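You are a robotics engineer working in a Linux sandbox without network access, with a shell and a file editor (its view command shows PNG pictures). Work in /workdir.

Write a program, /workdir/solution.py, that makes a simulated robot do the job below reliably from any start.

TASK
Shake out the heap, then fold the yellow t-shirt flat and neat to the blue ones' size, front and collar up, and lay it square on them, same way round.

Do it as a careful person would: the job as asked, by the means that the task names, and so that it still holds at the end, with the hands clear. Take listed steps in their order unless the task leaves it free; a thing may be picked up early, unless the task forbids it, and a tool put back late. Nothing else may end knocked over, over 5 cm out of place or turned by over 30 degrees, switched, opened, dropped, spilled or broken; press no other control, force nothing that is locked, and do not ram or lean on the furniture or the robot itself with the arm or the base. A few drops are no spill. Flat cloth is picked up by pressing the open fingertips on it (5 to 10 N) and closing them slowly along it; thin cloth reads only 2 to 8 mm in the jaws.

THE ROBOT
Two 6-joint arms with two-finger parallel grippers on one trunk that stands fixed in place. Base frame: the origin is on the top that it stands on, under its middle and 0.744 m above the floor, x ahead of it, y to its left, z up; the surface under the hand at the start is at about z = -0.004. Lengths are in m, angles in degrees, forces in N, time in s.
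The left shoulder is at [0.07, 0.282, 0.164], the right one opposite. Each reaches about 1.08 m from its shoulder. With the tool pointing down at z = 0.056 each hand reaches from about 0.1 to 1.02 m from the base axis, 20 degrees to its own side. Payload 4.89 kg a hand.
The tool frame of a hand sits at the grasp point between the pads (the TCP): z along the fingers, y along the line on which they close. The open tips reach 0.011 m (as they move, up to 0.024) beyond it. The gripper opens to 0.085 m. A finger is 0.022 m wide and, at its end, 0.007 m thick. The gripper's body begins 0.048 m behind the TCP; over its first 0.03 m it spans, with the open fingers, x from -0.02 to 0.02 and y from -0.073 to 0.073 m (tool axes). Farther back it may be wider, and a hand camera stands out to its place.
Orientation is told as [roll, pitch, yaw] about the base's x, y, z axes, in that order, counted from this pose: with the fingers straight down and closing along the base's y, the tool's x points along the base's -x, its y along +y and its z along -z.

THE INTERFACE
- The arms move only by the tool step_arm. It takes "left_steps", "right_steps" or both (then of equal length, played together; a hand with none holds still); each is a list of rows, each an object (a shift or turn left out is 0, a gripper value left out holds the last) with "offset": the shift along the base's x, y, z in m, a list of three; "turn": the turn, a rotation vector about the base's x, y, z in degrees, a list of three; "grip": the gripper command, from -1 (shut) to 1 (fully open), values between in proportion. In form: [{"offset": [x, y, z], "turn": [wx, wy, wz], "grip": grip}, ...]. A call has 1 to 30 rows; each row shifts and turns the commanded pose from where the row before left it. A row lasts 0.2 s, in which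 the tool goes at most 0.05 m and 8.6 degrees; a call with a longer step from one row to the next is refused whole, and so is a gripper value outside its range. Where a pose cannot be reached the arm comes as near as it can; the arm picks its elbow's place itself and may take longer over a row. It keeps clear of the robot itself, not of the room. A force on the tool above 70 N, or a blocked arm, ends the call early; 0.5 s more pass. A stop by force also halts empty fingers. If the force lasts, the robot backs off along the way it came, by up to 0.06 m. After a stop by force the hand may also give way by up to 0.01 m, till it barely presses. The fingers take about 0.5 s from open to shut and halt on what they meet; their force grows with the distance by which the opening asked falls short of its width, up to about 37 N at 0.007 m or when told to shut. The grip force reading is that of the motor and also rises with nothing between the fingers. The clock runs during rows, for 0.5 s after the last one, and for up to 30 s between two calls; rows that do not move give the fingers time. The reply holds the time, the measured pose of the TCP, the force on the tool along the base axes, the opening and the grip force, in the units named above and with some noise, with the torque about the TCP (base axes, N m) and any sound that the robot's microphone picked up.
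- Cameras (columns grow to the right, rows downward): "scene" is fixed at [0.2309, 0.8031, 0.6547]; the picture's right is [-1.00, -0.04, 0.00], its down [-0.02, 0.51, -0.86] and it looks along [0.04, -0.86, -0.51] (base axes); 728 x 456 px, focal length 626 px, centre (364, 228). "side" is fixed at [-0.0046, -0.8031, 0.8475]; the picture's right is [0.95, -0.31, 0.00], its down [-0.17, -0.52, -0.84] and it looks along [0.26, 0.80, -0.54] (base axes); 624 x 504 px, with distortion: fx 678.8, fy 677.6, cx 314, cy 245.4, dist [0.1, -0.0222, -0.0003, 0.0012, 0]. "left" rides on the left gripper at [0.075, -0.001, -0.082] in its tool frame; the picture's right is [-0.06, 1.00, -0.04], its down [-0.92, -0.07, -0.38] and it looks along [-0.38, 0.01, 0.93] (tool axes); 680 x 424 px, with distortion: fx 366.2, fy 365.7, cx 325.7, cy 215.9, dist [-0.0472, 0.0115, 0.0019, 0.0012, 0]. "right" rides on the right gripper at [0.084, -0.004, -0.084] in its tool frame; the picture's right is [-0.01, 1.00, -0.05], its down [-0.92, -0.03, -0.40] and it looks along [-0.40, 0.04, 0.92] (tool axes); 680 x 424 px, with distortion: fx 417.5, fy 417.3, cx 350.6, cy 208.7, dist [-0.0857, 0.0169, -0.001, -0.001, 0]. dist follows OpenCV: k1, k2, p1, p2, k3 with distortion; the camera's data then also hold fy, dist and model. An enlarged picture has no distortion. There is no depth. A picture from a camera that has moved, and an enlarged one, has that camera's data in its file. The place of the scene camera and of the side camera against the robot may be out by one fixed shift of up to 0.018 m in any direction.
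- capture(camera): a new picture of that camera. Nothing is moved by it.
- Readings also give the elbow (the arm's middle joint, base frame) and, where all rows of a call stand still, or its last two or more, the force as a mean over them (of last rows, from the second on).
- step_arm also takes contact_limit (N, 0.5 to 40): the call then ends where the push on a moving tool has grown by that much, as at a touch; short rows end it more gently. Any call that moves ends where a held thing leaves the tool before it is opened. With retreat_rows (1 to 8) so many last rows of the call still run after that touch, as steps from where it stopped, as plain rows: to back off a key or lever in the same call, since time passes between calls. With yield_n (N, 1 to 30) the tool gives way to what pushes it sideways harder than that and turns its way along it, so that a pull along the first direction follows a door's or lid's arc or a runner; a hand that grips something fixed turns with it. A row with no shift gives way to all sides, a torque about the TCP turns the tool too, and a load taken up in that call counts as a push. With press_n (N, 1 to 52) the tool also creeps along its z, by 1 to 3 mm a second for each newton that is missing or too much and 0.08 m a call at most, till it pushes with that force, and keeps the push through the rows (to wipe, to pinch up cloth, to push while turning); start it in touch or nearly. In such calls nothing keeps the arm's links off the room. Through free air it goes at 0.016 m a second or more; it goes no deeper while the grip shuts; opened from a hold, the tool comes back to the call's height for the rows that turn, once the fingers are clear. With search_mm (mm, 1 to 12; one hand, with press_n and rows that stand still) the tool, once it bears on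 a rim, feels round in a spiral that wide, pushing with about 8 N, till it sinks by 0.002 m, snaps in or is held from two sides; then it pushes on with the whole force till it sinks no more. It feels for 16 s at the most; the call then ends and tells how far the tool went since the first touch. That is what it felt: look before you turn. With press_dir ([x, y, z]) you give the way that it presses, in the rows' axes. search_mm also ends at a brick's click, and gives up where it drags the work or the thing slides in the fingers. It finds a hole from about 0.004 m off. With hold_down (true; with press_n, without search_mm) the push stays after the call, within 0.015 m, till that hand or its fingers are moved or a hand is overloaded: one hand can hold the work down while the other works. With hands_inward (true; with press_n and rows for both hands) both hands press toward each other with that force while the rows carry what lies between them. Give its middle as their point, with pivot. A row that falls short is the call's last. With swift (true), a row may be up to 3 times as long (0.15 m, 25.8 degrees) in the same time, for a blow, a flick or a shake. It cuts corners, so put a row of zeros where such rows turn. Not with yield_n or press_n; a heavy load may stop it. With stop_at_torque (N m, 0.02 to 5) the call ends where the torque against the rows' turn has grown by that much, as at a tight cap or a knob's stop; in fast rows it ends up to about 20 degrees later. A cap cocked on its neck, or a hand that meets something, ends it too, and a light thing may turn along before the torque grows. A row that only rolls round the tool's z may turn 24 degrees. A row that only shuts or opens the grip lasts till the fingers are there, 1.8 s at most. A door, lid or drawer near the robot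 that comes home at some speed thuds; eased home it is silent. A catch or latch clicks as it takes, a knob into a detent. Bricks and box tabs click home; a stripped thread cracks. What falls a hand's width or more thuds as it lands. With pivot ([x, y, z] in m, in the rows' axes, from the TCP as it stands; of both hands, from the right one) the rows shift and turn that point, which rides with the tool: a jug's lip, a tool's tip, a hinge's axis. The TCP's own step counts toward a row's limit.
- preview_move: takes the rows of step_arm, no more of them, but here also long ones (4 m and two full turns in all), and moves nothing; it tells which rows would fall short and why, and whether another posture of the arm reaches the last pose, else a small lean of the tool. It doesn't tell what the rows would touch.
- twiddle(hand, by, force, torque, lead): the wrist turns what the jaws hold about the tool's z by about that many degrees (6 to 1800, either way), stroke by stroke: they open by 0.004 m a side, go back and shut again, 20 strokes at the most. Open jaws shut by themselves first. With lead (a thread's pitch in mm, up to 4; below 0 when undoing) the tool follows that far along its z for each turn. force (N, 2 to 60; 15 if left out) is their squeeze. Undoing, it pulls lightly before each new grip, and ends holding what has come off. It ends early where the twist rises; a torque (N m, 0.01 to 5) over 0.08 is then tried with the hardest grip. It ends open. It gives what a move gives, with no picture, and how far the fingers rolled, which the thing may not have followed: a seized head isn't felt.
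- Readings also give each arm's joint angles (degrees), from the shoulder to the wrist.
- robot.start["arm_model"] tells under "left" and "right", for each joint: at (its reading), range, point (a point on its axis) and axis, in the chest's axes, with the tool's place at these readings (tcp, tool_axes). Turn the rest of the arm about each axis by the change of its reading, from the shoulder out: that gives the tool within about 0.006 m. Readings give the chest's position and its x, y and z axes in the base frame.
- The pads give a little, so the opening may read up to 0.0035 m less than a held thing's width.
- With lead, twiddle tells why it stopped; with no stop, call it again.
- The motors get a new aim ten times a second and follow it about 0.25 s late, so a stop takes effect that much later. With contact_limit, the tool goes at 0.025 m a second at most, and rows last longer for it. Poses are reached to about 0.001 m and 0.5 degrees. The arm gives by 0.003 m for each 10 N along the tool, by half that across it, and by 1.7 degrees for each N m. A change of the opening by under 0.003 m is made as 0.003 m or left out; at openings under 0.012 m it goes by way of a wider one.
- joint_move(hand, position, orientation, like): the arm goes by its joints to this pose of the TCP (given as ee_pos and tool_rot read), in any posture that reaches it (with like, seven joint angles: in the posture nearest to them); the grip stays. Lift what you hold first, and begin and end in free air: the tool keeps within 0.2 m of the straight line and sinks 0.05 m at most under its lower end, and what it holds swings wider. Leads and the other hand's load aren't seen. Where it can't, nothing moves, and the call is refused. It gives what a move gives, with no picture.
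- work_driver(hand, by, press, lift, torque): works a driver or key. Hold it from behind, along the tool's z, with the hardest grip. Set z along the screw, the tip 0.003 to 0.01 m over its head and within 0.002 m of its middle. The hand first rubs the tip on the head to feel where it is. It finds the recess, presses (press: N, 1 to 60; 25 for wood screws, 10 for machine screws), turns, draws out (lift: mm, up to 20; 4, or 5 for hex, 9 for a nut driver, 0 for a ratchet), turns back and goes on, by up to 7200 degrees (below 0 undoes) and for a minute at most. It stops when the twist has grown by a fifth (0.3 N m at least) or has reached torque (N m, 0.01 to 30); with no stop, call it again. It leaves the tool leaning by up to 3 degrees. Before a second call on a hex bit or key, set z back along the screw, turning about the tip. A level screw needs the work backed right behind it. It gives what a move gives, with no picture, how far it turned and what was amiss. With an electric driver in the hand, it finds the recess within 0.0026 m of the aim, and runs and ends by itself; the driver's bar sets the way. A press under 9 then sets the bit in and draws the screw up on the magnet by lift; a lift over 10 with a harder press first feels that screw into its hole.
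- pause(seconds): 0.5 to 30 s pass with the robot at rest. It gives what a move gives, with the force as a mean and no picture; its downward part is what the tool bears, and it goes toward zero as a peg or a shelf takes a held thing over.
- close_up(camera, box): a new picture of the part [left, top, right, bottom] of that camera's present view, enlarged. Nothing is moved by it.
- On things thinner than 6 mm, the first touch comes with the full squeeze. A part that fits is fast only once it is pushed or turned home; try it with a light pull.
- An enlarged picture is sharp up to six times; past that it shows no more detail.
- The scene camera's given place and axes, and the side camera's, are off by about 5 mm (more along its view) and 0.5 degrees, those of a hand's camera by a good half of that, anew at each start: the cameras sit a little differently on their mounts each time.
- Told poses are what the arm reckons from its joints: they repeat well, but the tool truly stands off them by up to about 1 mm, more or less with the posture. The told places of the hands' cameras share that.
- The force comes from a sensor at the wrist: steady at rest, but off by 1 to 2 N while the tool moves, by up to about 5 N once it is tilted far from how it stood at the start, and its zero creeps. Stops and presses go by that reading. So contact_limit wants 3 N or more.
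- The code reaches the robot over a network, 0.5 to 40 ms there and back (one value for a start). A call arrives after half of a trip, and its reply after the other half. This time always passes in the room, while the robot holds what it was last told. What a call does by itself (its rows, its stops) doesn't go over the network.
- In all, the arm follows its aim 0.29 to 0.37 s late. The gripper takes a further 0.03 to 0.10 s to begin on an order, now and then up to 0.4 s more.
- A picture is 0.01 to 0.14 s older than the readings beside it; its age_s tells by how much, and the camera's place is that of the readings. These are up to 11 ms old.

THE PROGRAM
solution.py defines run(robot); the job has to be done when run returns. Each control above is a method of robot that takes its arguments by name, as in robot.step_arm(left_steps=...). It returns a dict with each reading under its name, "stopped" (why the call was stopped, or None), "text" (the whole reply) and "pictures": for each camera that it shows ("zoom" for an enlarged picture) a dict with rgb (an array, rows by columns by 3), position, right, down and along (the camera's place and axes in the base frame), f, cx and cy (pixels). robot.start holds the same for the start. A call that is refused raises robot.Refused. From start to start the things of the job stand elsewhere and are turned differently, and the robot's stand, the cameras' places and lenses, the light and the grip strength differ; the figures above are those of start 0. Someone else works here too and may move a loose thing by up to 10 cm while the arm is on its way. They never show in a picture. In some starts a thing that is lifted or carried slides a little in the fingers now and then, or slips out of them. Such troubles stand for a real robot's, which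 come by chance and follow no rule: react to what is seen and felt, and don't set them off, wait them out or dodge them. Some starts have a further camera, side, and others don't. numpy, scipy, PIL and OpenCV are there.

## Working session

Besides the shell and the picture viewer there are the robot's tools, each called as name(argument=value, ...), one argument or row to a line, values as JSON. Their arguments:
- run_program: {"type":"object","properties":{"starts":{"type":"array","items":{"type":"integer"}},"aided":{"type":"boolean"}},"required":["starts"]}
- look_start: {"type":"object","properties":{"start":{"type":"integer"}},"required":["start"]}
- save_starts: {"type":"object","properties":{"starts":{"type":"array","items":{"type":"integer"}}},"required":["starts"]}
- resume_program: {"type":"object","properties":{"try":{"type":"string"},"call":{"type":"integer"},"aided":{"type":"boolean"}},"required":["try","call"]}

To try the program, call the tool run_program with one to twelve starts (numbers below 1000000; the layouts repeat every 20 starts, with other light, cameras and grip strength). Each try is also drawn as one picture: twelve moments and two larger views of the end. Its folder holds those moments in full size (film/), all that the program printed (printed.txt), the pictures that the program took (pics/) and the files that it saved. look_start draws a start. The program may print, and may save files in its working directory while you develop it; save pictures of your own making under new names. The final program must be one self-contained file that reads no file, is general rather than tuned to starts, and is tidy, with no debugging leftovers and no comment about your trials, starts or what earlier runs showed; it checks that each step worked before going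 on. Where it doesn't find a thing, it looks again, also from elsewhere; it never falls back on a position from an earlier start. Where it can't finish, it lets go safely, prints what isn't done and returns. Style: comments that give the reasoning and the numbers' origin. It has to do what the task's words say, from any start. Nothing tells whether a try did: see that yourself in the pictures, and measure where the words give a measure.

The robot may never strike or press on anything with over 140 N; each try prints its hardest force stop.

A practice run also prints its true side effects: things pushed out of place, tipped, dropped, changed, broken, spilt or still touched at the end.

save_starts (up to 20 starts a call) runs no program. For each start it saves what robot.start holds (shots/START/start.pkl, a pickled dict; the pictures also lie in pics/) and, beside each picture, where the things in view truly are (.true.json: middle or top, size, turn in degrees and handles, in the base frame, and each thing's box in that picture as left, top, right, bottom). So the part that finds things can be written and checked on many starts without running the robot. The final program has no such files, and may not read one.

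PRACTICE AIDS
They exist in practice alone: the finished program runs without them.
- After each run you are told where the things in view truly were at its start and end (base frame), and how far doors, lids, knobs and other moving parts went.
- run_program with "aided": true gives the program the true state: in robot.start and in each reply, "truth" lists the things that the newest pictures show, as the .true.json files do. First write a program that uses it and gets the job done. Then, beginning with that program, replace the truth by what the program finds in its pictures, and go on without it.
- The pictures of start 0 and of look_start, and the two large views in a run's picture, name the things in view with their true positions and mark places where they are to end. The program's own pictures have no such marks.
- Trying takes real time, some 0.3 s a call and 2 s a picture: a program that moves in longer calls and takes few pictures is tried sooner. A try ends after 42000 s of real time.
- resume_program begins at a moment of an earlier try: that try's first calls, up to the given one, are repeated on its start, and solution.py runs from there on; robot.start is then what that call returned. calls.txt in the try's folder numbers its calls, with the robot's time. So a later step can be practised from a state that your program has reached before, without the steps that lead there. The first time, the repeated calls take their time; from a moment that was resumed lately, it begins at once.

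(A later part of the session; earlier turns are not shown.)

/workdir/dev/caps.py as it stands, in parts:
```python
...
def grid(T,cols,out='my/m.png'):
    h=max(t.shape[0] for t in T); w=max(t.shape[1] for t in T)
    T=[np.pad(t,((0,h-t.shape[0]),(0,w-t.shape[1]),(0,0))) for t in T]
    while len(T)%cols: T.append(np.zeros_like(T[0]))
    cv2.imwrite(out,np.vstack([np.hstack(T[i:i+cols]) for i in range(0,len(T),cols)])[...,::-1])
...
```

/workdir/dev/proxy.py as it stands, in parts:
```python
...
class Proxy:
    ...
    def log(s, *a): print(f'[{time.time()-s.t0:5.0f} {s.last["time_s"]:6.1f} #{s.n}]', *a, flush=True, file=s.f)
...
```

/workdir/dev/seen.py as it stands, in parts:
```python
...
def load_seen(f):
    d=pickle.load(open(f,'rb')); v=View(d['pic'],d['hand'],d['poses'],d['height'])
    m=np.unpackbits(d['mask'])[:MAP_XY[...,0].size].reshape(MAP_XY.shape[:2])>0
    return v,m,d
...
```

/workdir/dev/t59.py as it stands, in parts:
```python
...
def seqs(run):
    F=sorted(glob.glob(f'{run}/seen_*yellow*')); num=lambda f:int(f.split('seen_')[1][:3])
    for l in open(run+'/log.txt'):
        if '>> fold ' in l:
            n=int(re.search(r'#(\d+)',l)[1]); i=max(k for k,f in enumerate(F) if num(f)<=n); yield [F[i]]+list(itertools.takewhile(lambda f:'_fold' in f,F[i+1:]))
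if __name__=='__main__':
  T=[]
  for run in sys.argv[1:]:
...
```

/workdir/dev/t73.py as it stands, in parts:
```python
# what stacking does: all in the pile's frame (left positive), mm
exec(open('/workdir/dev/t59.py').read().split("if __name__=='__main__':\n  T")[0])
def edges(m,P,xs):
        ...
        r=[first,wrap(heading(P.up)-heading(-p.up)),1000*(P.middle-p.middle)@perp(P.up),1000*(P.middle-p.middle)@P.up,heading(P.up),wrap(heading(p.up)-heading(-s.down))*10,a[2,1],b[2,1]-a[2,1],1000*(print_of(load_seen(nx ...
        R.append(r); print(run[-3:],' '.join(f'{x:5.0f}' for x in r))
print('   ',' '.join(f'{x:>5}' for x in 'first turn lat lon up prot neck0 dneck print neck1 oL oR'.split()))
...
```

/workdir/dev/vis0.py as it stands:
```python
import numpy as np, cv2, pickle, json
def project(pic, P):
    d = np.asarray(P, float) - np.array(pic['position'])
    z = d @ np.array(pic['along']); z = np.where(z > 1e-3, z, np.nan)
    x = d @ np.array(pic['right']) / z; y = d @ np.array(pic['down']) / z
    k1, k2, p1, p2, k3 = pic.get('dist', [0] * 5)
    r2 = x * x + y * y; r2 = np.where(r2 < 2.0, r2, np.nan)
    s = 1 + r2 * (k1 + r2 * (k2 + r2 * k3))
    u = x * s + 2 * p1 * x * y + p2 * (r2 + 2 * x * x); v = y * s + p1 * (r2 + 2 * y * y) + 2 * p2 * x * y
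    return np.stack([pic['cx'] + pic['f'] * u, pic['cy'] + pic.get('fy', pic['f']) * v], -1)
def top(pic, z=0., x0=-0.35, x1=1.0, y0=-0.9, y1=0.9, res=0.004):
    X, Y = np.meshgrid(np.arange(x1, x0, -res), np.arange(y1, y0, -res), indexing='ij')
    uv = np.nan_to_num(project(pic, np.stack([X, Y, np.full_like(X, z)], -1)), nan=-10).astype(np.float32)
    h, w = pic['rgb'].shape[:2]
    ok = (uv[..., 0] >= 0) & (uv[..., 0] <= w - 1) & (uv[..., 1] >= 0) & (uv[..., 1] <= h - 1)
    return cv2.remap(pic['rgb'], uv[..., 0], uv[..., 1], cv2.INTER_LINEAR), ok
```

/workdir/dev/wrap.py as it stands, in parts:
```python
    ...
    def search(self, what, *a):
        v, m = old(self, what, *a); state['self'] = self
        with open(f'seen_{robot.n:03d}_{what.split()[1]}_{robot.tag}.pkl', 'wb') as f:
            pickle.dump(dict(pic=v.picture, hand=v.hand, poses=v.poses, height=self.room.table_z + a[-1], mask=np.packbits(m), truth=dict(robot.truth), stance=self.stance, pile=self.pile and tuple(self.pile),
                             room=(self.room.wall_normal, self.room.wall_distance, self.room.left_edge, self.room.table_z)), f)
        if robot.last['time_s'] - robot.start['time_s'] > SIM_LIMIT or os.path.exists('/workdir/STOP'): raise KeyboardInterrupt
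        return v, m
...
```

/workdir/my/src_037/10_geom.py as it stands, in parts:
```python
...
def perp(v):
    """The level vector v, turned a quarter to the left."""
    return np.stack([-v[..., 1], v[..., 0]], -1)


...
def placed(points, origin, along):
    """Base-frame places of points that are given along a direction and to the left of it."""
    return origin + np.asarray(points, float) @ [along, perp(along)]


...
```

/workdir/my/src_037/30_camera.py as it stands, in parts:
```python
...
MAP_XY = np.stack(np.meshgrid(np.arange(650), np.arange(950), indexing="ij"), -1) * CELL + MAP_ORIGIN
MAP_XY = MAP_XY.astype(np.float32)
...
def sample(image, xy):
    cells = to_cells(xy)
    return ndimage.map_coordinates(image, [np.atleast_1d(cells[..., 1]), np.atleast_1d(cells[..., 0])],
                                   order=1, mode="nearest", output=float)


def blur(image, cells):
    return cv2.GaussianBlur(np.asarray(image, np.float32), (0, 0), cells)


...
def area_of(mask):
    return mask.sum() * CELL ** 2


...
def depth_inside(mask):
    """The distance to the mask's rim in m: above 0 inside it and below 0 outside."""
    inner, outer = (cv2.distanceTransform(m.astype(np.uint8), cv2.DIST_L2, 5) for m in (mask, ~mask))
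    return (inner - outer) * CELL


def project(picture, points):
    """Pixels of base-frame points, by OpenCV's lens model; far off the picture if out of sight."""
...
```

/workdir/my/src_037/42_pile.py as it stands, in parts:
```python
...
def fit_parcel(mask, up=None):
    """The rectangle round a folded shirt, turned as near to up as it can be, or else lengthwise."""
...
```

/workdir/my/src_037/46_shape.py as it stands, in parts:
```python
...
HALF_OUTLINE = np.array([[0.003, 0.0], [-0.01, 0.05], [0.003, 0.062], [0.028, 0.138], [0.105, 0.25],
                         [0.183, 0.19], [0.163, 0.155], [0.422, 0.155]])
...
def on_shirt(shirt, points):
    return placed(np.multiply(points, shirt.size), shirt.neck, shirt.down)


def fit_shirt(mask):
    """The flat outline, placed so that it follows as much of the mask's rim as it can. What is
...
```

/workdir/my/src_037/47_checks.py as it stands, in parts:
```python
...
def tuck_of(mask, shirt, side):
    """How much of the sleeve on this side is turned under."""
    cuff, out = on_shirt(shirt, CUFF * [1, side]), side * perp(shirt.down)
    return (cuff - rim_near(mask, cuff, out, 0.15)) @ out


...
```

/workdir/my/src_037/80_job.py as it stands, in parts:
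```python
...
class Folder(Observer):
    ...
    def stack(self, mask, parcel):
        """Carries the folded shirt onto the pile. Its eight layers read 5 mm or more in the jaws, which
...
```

```bash
cd /workdir; cut -c1-220 runs/039_start169/log.txt | tail -n +14; python3 dev/caps.py 4 420 $(ls runs/039_start169/cap_* | tail -n +4)
```

```text
[   75  214.9 #12] == folded_square [[0.32, 0.077], [-0.5, -0.866], 0.216, 0.185] cpu 0.0
[   75  214.9 #12] >> stack [[0.32, 0.077], [-0.5, -0.866], 0.216, 0.185]
[   77  216.6 #13]   2r swift=True l:[0.3155,0.114,0.3997] F[-0.5,-0.2,0.3] o85.3 r:[0.4556,-0.2199,0.3762] F[0.3,-0.6,-0.3] o85.3
[   77  216.6 #14]   cap right stack [[0.267, -0.01, 0.001], [0.298, -0.025, -0.001], [0.271, 0.09, 0.012], [0.343, 0.047, 0.001]] [0.267, -0.015, -0.004] 0.26 0.03
[   77  216.6 #14] == fit_pile [[0.401, -0.253], [0.972, 0.233], 0.21, 0.176] cpu 0.1
[   79  219.3 #15]   9r swift=True l:[0.2033,0.0402,0.0686] F[0.1,0.7,0.1] o71.2 r:[0.3378,-0.0354,0.0657] F[0.1,-0.3,0.2] o67.3
[   86  220.5 #16]   3r l:[0.2083,0.0376,0.0192] F[0.0,0.6,2.4] o71.5 r:[0.338,-0.0349,0.0176] F[-0.1,0.3,6.0] o68.0
[  109  222.1 #17]   5r l:[0.2257,0.0664,0.0248] F[-0.8,-1.4,6.3] o6.0 r:[0.3539,-0.0082,0.025] F[-1.8,-2.0,11.4] o7.3
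[  109  222.1 #17] == pinch True cpu 0.0
[  150  225.7 #18]   15r swift=True l:[0.2474,-0.2116,0.2623] F[0.4,0.1,-0.8] o5.3 r:[0.2828,-0.3541,0.2598] F[-0.1,0.4,-0.5] o6.7
[  151  225.7 #19]   cap right stage [[0.218, -0.263, 0.235], [0.261, -0.332, 0.252], [0.211, -0.297, 0.134], [0.282, -0.331, 0.14]] [0.253, -0.35, 0.191] 0.13 0.276
[  153  225.7 #20]   cap side stage [[0.218, -0.263, 0.234], [0.261, -0.332, 0.252], [0.213, -0.296, 0.133], [0.283, -0.332, 0.139]] [0.253, -0.349, 0.191] 0.14 0.276
[  208  228.9 #21]   11r l:[0.4354,-0.1658,0.0753] F[-0.4,-0.3,-0.6] o5.3 r:[0.4713,-0.3097,0.0734] F[0.3,-0.6,0.6] o6.7
[  209  228.9 #22]   cap right stage [[0.406, -0.222, 0.063], [0.449, -0.285, 0.065], [0.36, -0.235, 0.048], [0.388, -0.316, 0.062]] [0.431, -0.322, 0.06] 0.2 0.1
[  211  228.9 #23]   cap side stage [[0.406, -0.222, 0.063], [0.449, -0.285, 0.065], [0.36, -0.235, 0.048], [0.388, -0.316, 0.062]] [0.431, -0.322, 0.06] 0.2 0.1
[  235  230.8 #24]   5r l:[0.4712,-0.1524,0.1232] F[-0.1,0.3,-0.8] o60.0 r:[0.5081,-0.3007,0.1206] F[0.1,-0.1,-0.6] o60.7
[  236  230.8 #25]   cap right stage [[0.481, -0.234, 0.059], [0.509, -0.26, 0.046], [0.358, -0.235, 0.048], [0.379, -0.318, 0.063]] [0.421, -0.324, 0.069] 0.27 0.094
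[  237  230.8 #26]   cap side stage [[0.481, -0.234, 0.059], [0.509, -0.26, 0.046], [0.358, -0.235, 0.048], [0.379, -0.318, 0.063]] [0.421, -0.324, 0.069] 0.27 0.094
[  237  230.8 #26] == stack None cpu 0.4
[  240  232.5 #27]   4r swift=True l:[0.3159,0.1144,0.2507] F[-0.1,-0.3,0.0] o60.0 r:[0.4079,-0.1974,0.3768] F[-0.4,-0.2,-0.2] o85.3
[  241  232.5 #28]   cap right stack [[0.481, -0.234, 0.059], [0.509, -0.26, 0.046], [0.358, -0.235, 0.048], [0.379, -0.318, 0.063]] [0.421, -0.324, 0.069] 0.27 0.094
[  241  232.5 #28] !! folded_square Failed('the folded shirt measures 0.245 by 0.182 m, not 0.210 by 0.176 m')
[  241  232.5 #28] !! check_on_pile Failed('the folded shirt measures 0.245 by 0.182 m, not 0.210 by 0.176 m')
[  243  235.5 #29]   10r swift=True l:[0.3194,0.2705,0.2511] F[-0.2,0.0,-0.2] o60.0 r:[0.368,-0.1346,0.1966] F[-0.5,-0.8,0.2] o85.3
[  245  235.5 #30]   cap right obl [[0.481, -0.234, 0.059], [0.509, -0.26, 0.046], [0.358, -0.235, 0.048], [0.379, -0.318, 0.063]] [0.421, -0.324, 0.069] 0.27 0.094
[  247  238.7 #31]   12r swift=True l:[0.3193,0.27,0.2511] F[-0.1,0.1,-0.2] o60.0 r:[0.4341,-0.3716,0.197] F[1.8,-0.6,-0.4] o85.3
[  247  238.7 #32]   cap right obl [[0.481, -0.234, 0.059], [0.509, -0.26, 0.046], [0.358, -0.235, 0.048], [0.379, -0.318, 0.063]] [0.421, -0.324, 0.069] 0.27 0.094
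[  247  238.7 #32] END
```

View /workdir/my/m.png

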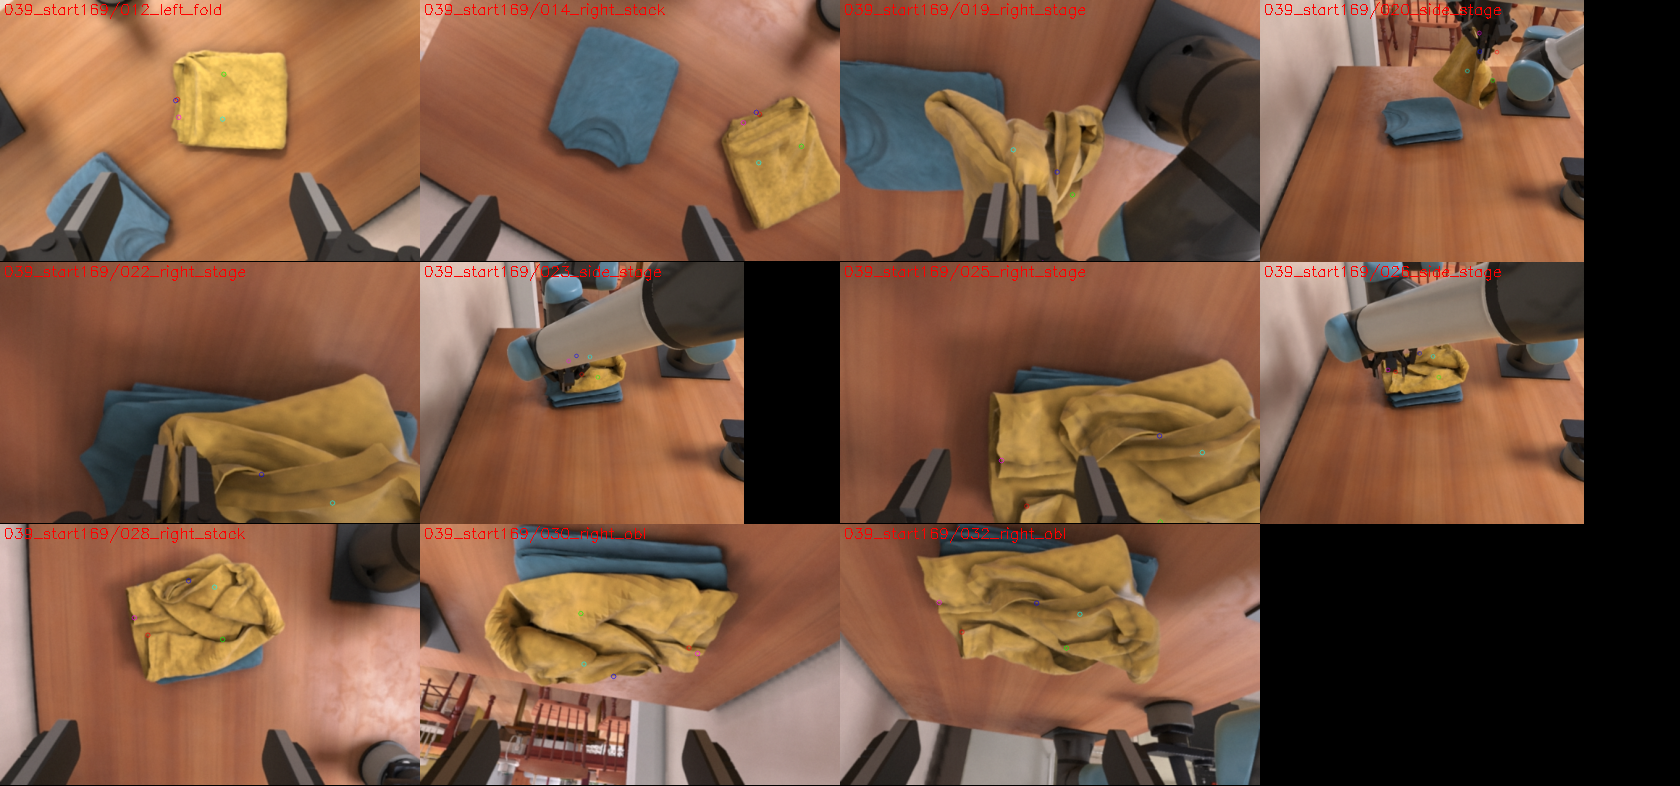

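```bash
cd /workdir && cat > dev/t76.py <<'EOF'
# where the neck's offset arises; lateral values are positive toward the side folded first
exec(open('/workdir/dev/t59.py').read().split("if __name__=='__main__':\n  T")[0])
R=[]
for run in sys.argv[1:]:
    for S in seqs(run):
        A=[(f,area_of(load_seen(f)[1])) for f in S]; st=[f for f,a in A if 0.055<a<0.088][:1]; pa=[f for f,a in A if a<0.055][-1:]
        if not(st and pa): continue
        _,m0,d0=load_seen(S[0]); s=fit_shirt(m0); _,m1,d1=load_seen(st[0]); _,m2,d2=load_seen(pa[0]); W=d0['pile'][3]
        if 'shirt' not in d0['truth']: continue
        first=max((1,-1),key=functools.partial(tuck_of,m0,s)); ax=np.array([s.down,first*perp(s.down)]).T
        nk=lambda d:(np.array(d['truth']['shirt']['neck'][:2])-s.neck)@ax
        def ed(m,x): L=(MAP_XY[m]-s.neck)@ax; y=L[np.abs(L[:,0]-x)<0.008,1]; return y.max()-W/2,-y.min()-W/2
        p=fit_parcel(m2,-s.down); n2=(np.array(d2['truth']['shirt']['neck'][:2])-p.middle)@perp(-p.up)*first
        e=np.array([ed(m1,x) for x in (0.05,0.12,0.2,0.4)])
        r=np.r_[first,1000*np.r_[tuck_of(m0,s,first),tuck_of(m0,s,-first),nk(d0)[1],nk(d1)[1]-nk(d0)[1],e[:,0],e[:,1],nk(d1)[1]-(e[0,0]-e[0,1])/2,n2]]
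        R.append(r); print(run[-3:],' '.join(f'{x:5.0f}' for x in r))
print('   ',' '.join(f'{x:>5}' for x in 'first tuck1 tuck2 n0 dn a05 a12 a20 a40 b05 b12 b20 b40 nstr nparc'.split()))
R=np.array(R)
print('avg',' '.join(f'{x:5.0f}' for x in np.mean(R,0))); print('std',' '.join(f'{x:5.0f}' for x in np.std(R,0))); print('cor',' '.join(f'{x:5.2f}' for x in np.corrcoef(R.T)[-1])); print('avg in the shirt frame',(R[:,[3,-2,-1]]*R[:,:1]).mean(0))
EOF
python3 dev/t76.py runs/036_start* runs/037_start*
```

```text
140     1    46    44     7     4    -6    -8    -8    -5     2     6     6    -7    15    14
142     1    68    22     9    -7   -17   -14   -10    -5     9     8     5    -7    14    11
143     1    57    45   -11     5     8    -1    -2    -4   -11    -9    -3    -7   -15   -16
144    -1    74    35    10    -3   -26   -24   -19    -4     9     9     6   -11    25    28
145    -1    57    31    -7     1    -4    -2     2    -4    15    16    15    -8     4     5
146    -1    61    55     6     2   -11   -10    -6    -5     0    -1    -2    -1    13     4
148    -1    54     3    -6    -5   -17   -15   -10   -10     7     3     2    -3     1     8
152    -1    57    35    -7     0    -4    -3    -4    -8    -1    -2    -3    -2    -6    -4
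154    -1    68    51    -0    -6   -22   -20   -14   -10     0     4     4     5     5     9
157     1    63    45     3     2    -0    -5    -4     2     5     9     9    -9     8    13
159     1    62    52     3    -3   -15   -15    -8    -5    -0    -3    -0    -4     7    14
168     1    76    44    -2    -2    -5    -8    -9    -4     0     3     1    -4    -1    -2
168    -1    29     6    -4    -5    -6    -7    -3   -11     9     4     4     5    -2     1
169     1    12     9    -4    -0     4     1     0    -5    -2     3     3    -0    -7    -4
169     1    66    34    -5    -4   -23   -19   -10     1    15    15    11    -1    10    21
171     1    75    14   -13     1     8     1    -0    -9    -0     1     2    -1   -16   -13
171     1    55     9    -3    -7   -25   -21   -20    -0     2     4     2   -12     4    17
175     1    81    36     1    -4     6     8     7    -1     2     2     3    -6    -4   -11
175     1    67    42     6    -6   -22   -18   -15    -6     0     3     4    -5    11    15
178     1    56    10     5    -6     2     3     4     2     1     2     2    -6    -1    -3
178     1    52    11     3    -4    -2    -2    -1    -8     0    -1    -5   -13    -0     6
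184    -1    59    24     2     1   -16   -16   -13    -4     3     5     4    -5    13    18
184     1    41    30     4     3    -1    -0     2    -2    -9    -6    -5    -2     2     2
185     1    16    13    -9     4     7     2    -2    -7    -1    -1     2    -4    -9    -7
187     1    27     8     7    -2    -4    -5    -6    -2     4     7     6    -4     8     7
187     1    54    39    -2     1     1     1     1     5     5     7     6    -6     0    -4
190    -1    14     8    -8    -2    -3     2     1    -2     7     8     5    -3    -5    -7
190     1    11    -1    -0    -1    -0     1     1    -4     1     3     3    -1    -1     4
193     1    44     7    -3    -5    -2     0     2    -0     2     4     3    -6    -6    -4
193     1    52    43    -8     2     1     5     5     1    -2     1     1    -2    -8    -9
196     1    58    52     0     0     7    12    13    -7    -5    -1    -1    -1    -5   -13
    first tuck1 tuck2    n0    dn   a05   a12   a20   a40   b05   b12   b20   b40  nstr nparc
avg     0    52    28    -1    -2    -6    -6    -4    -4     2     3     3    -4     2     3
std     1    19    17     6     3    10     9     8     4     6     5     4     4     9    11
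cor -0.22  0.22  0.07  0.58 -0.33 -0.86 -0.85 -0.80  0.04  0.51  0.50  0.40 -0.30  0.89  1.00
avg in the shirt frame [ 0.073 -1.369 -0.792]
```

```bash
cd /workdir && cat > dev/t77.py <<'EOF'
exec(open('/workdir/dev/t59.py').read().split("if __name__=='__main__':\n  T")[0])
R=[];T=[]
for run in sys.argv[1:]:
    for S in seqs(run):
        v,m,d=load_seen(S[0]); s=fit_shirt(m)
        if 'shirt' not in d['truth']: continue
        n0=(np.array(d['truth']['shirt']['neck'][:2])-s.neck)@perp(s.down)
        depth=blur(depth_inside(m),1.0); ys=np.arange(-0.085,0.086,0.005); col=np.c_[np.interp(np.abs(ys),HALF_OUTLINE[:4,1],HALF_OUTLINE[:4,0]),ys]
        sh=np.arange(-0.02,0.021,0.001)
        g=sample(depth,on_shirt(s,col+sh[:,None,None]*[0,1]))
        A=np.c_[ys*0+1,ys]; B=np.c_[ys*0+1,ys,ys**2]
        e=[sh[((g-g@M@np.linalg.pinv(M))**2).sum(1).argmin()] for M in (A[:,:1],A,B)]
        R.append(1000*np.r_[n0,e])
        xs=np.arange(-0.04,0.06,0.001); yy=np.arange(-0.12,0.12,0.001); xy=placed(np.stack(np.meshgrid(xs,yy,indexing='ij'),-1),s.neck,s.down)
        im=cv2.remap(v.picture['rgb'],project(v.picture,np.dstack([xy,np.full(xy.shape[:2],d['height'])])).astype(np.float32),None,cv2.INTER_CUBIC); im=np.clip(im*(150/np.median(im[...,1])),0,255).astype(np.uint8)
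        im[np.abs(sample(depth,xy))<0.0005]=(255,0,0); cv2.line(im,(120,0),(120,15),(0,255,0)); cv2.line(im,(120+round(n0*1000),10),(120+round(n0*1000),60),(0,0,255)); cv2.putText(im,f'{run[-3:]} {n0*1000:.0f} {e[1]*1000:.0f}',(3,95),0,0.45,(255,255,255),1); T.append(im)
R=np.array(R); print(len(R),R.std(0),(R[:,1:]-R[:,:1]).mean(0),(R[:,1:]-R[:,:1]).std(0),np.corrcoef(R.T)[0],(0.7*R[:,1:]-R[:,:1]).std(0)); grid(T,7)
EOF
python3 dev/t77.py runs/03[0167]_start*
```

```text
58 [7.687 6.955 6.567 6.683] [ 0.142 -0.117  0.004] [3.346 2.997 2.933] [1.    0.9   0.923 0.926] [3.925 3.867 3.791]
```

View /workdir/my/m.png

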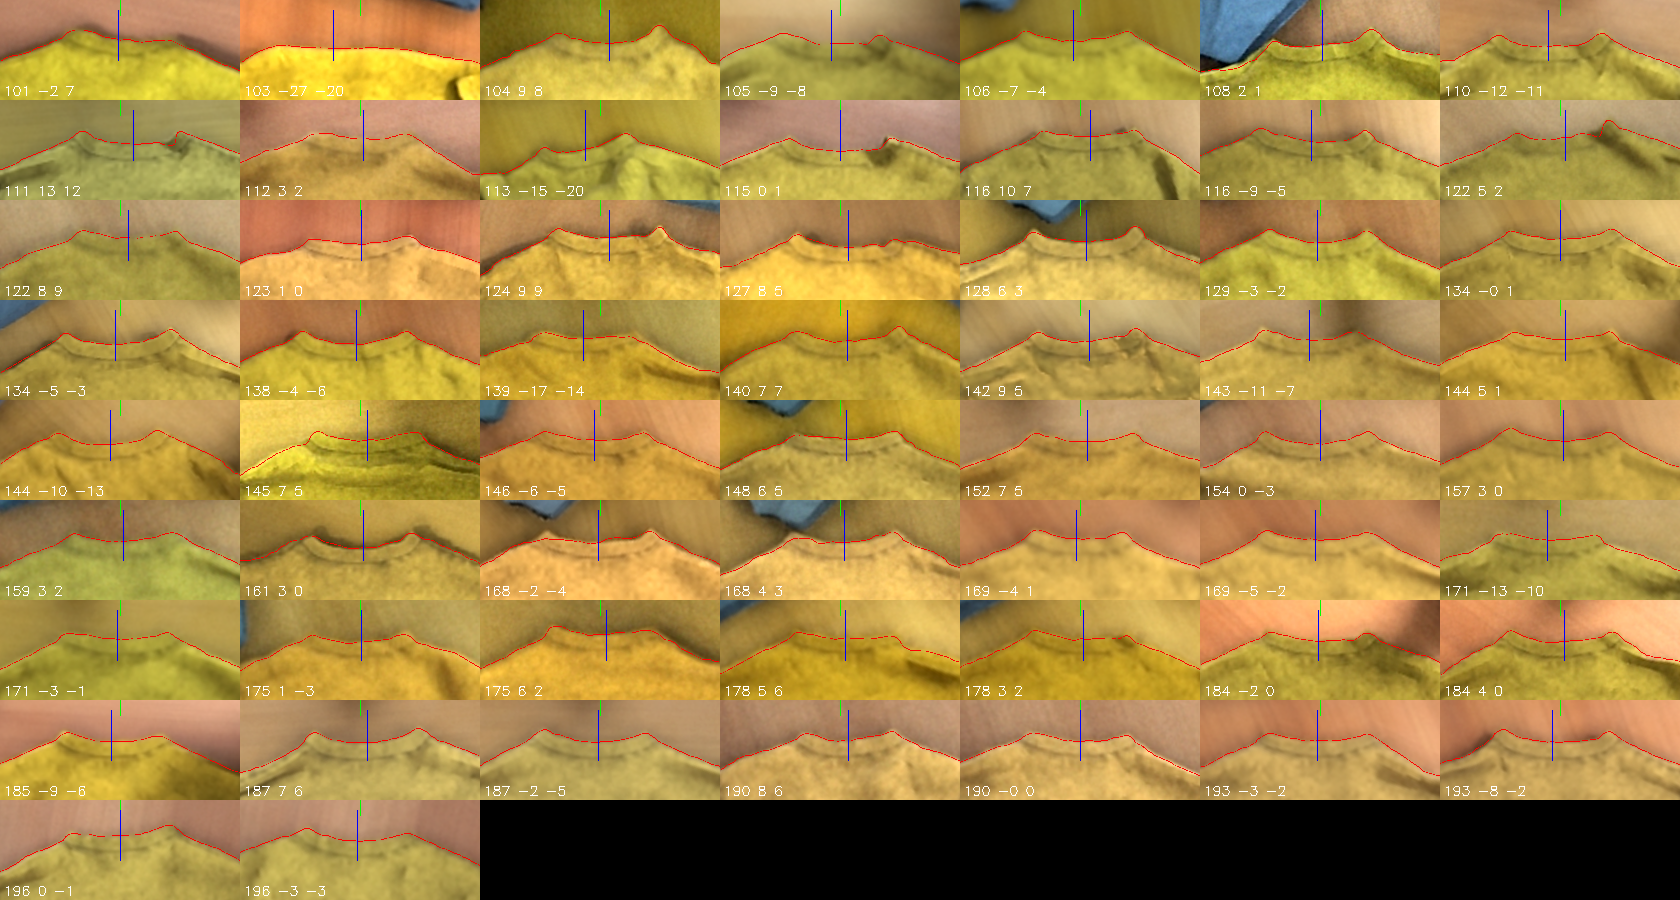

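```bash
cd /workdir && python3 - <<'EOF'
import glob,re,numpy as np
R=[]
for f in sorted(glob.glob('runs/03[016]*/log.txt')):
    L=open(f).read().split('\n')
    k=[i for i,l in enumerate(L) if 'cap right stage' in l]
    if len(k)<3: continue
    tr=lambda l:(lambda m:(np.array(eval(m[1])),np.array(eval(m[2]))))(re.search(r'cap \w+ \w+ (\[\[.*\]\]) (\[.*?\])',l))
    pos=lambda l:np.array([eval(x) for x in re.findall(r'[lr]:(\[.*?\])',l)])
    i=max(j for j in range(k[0]) if 'pinch True' in L[j]); c0,n0=tr([l for l in L[:i] if ' cap ' in l and '[[' in l][-1]); q0=pos(L[i-1]); q1=pos(L[k[0]-1]); c1,n1=tr(L[k[0]]); q2=pos(L[k[1]-1]); c2,n2=tr(L[k[1]])
    up=(n2-q2.mean(0))[:2]; sg=np.sign((q2[0]-q2[1])[:2]@[-up[1],up[0]])
    lat=lambda q,p:1000*sg*(p-q.mean(0))[:2]@(q[0]-q[1])[:2]/np.linalg.norm((q[0]-q[1])[:2])
    r=[lat(q0,n0),lat(q1,n1)-lat(q0,n0),lat(q2,n2)-lat(q1,n1),lat(q0,c0[:2].mean(0)),lat(q1,c1[:2].mean(0))-lat(q0,c0[:2].mean(0)),lat(q2,c2[:2].mean(0))-lat(q1,c1[:2].mean(0)),1000*sg*(q1[0,2]-q1[1,2]),1000*np.linalg.norm(q0[0]-q0[1]),1000*np.linalg.norm(q1[0]-q1[1])]
    R.append(r); print(f[5:-8],np.round(r))
np.set_printoptions(suppress=True,precision=1); print(np.mean(R,0),np.std(R,0))
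EOF
```

```text
030_start101 [-28.  10.  25. -35.  20.  27.   2. 147. 146.]
030_start104 [ -2. -11.  -8.   6.  -8.  -4.   3. 140. 147.]
030_start105 [-19.  -1.   3. -14.  -3.   1.  -1. 130. 132.]
030_start106 [  1.   2.   0.  11.  -7.  -1.  -3. 155. 159.]
030_start108 [ 11.   2.  -1.   5.   4.   1.   2. 140. 141.]
030_start110 [-18.   5.  -1.  -2.   4.   1.   1. 145. 147.]
030_start111 [  7.   5.  -6.  -8.  -8.  -4.   1. 138. 141.]
030_start112 [-16.   5.   2. -19.   8.   4.   3. 146. 148.]
030_start115 [ -7.   7.  15.  -7.   2.  18.  -2. 146. 147.]
030_start116 [ -4.   1. -14.   2.  -9. -18.  -5. 146. 142.]
031_start123 [  2.  -0.  -2. -13.   7.  -0.   0. 146. 148.]
031_start124 [ -1.  11. -30.  16.  -9. -21.  -1. 147. 139.]
031_start127 [ -0.   1.  -1.   2.  -5.   2.   0. 139. 137.]
031_start128 [  7.  -4.  -5. -16.   8.  -5.   1. 142. 142.]
031_start129 [ -8.   6.   3.  -5.   3.   7.   1. 132. 137.]
031_start134 [ -9.   0. -18.   2.  12. -17.  -5. 121. 121.]
031_start138 [ -2.  -1. -20.   6.   2. -14.  -3. 135. 136.]
031_start139 [  5.  -2.  36.   1.   0.  26.  -2. 133. 136.]
036_start140 [ 12.   3. -38.   1.  11. -34.   0. 138. 135.]
036_start142 [ 11.  -2.  -6.  -1.   2.   1.   0. 134. 136.]
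036_start143 [-12.  -6.  -7.   3.  -4.  -5.  -4. 133. 134.]
036_start144 [-13. -22. -36.  30. -20. -36.   3. 136. 121.]
036_start145 [ -2.  -5.   2. -22.  20.   0.  -4. 145. 146.]
036_start146 [ -3.  -3.   4.  14. -13.   7.  -0. 137. 139.]
036_start148 [ -2.   4. -10.   0.  -3. -10.  -3. 140. 141.]
036_start152 [  4.  -7. -10.  10.  36.  -8.   2. 134. 136.]
036_start154 [ -3. -11.   1.   8.   1.   2.  -4. 131. 127.]
036_start157 [ 12.   7. -28.  -5.   3. -22.   1. 142. 142.]
036_start159 [ 17.  -9. -41.   2.  -5. -39.   1. 138. 137.]
[ -2.2  -0.5  -6.5  -1.    1.7  -4.8  -0.5 139.3 139.4] [10.4  7.  17.  12.6 11.1 15.7  2.4  6.8  7.9]
```

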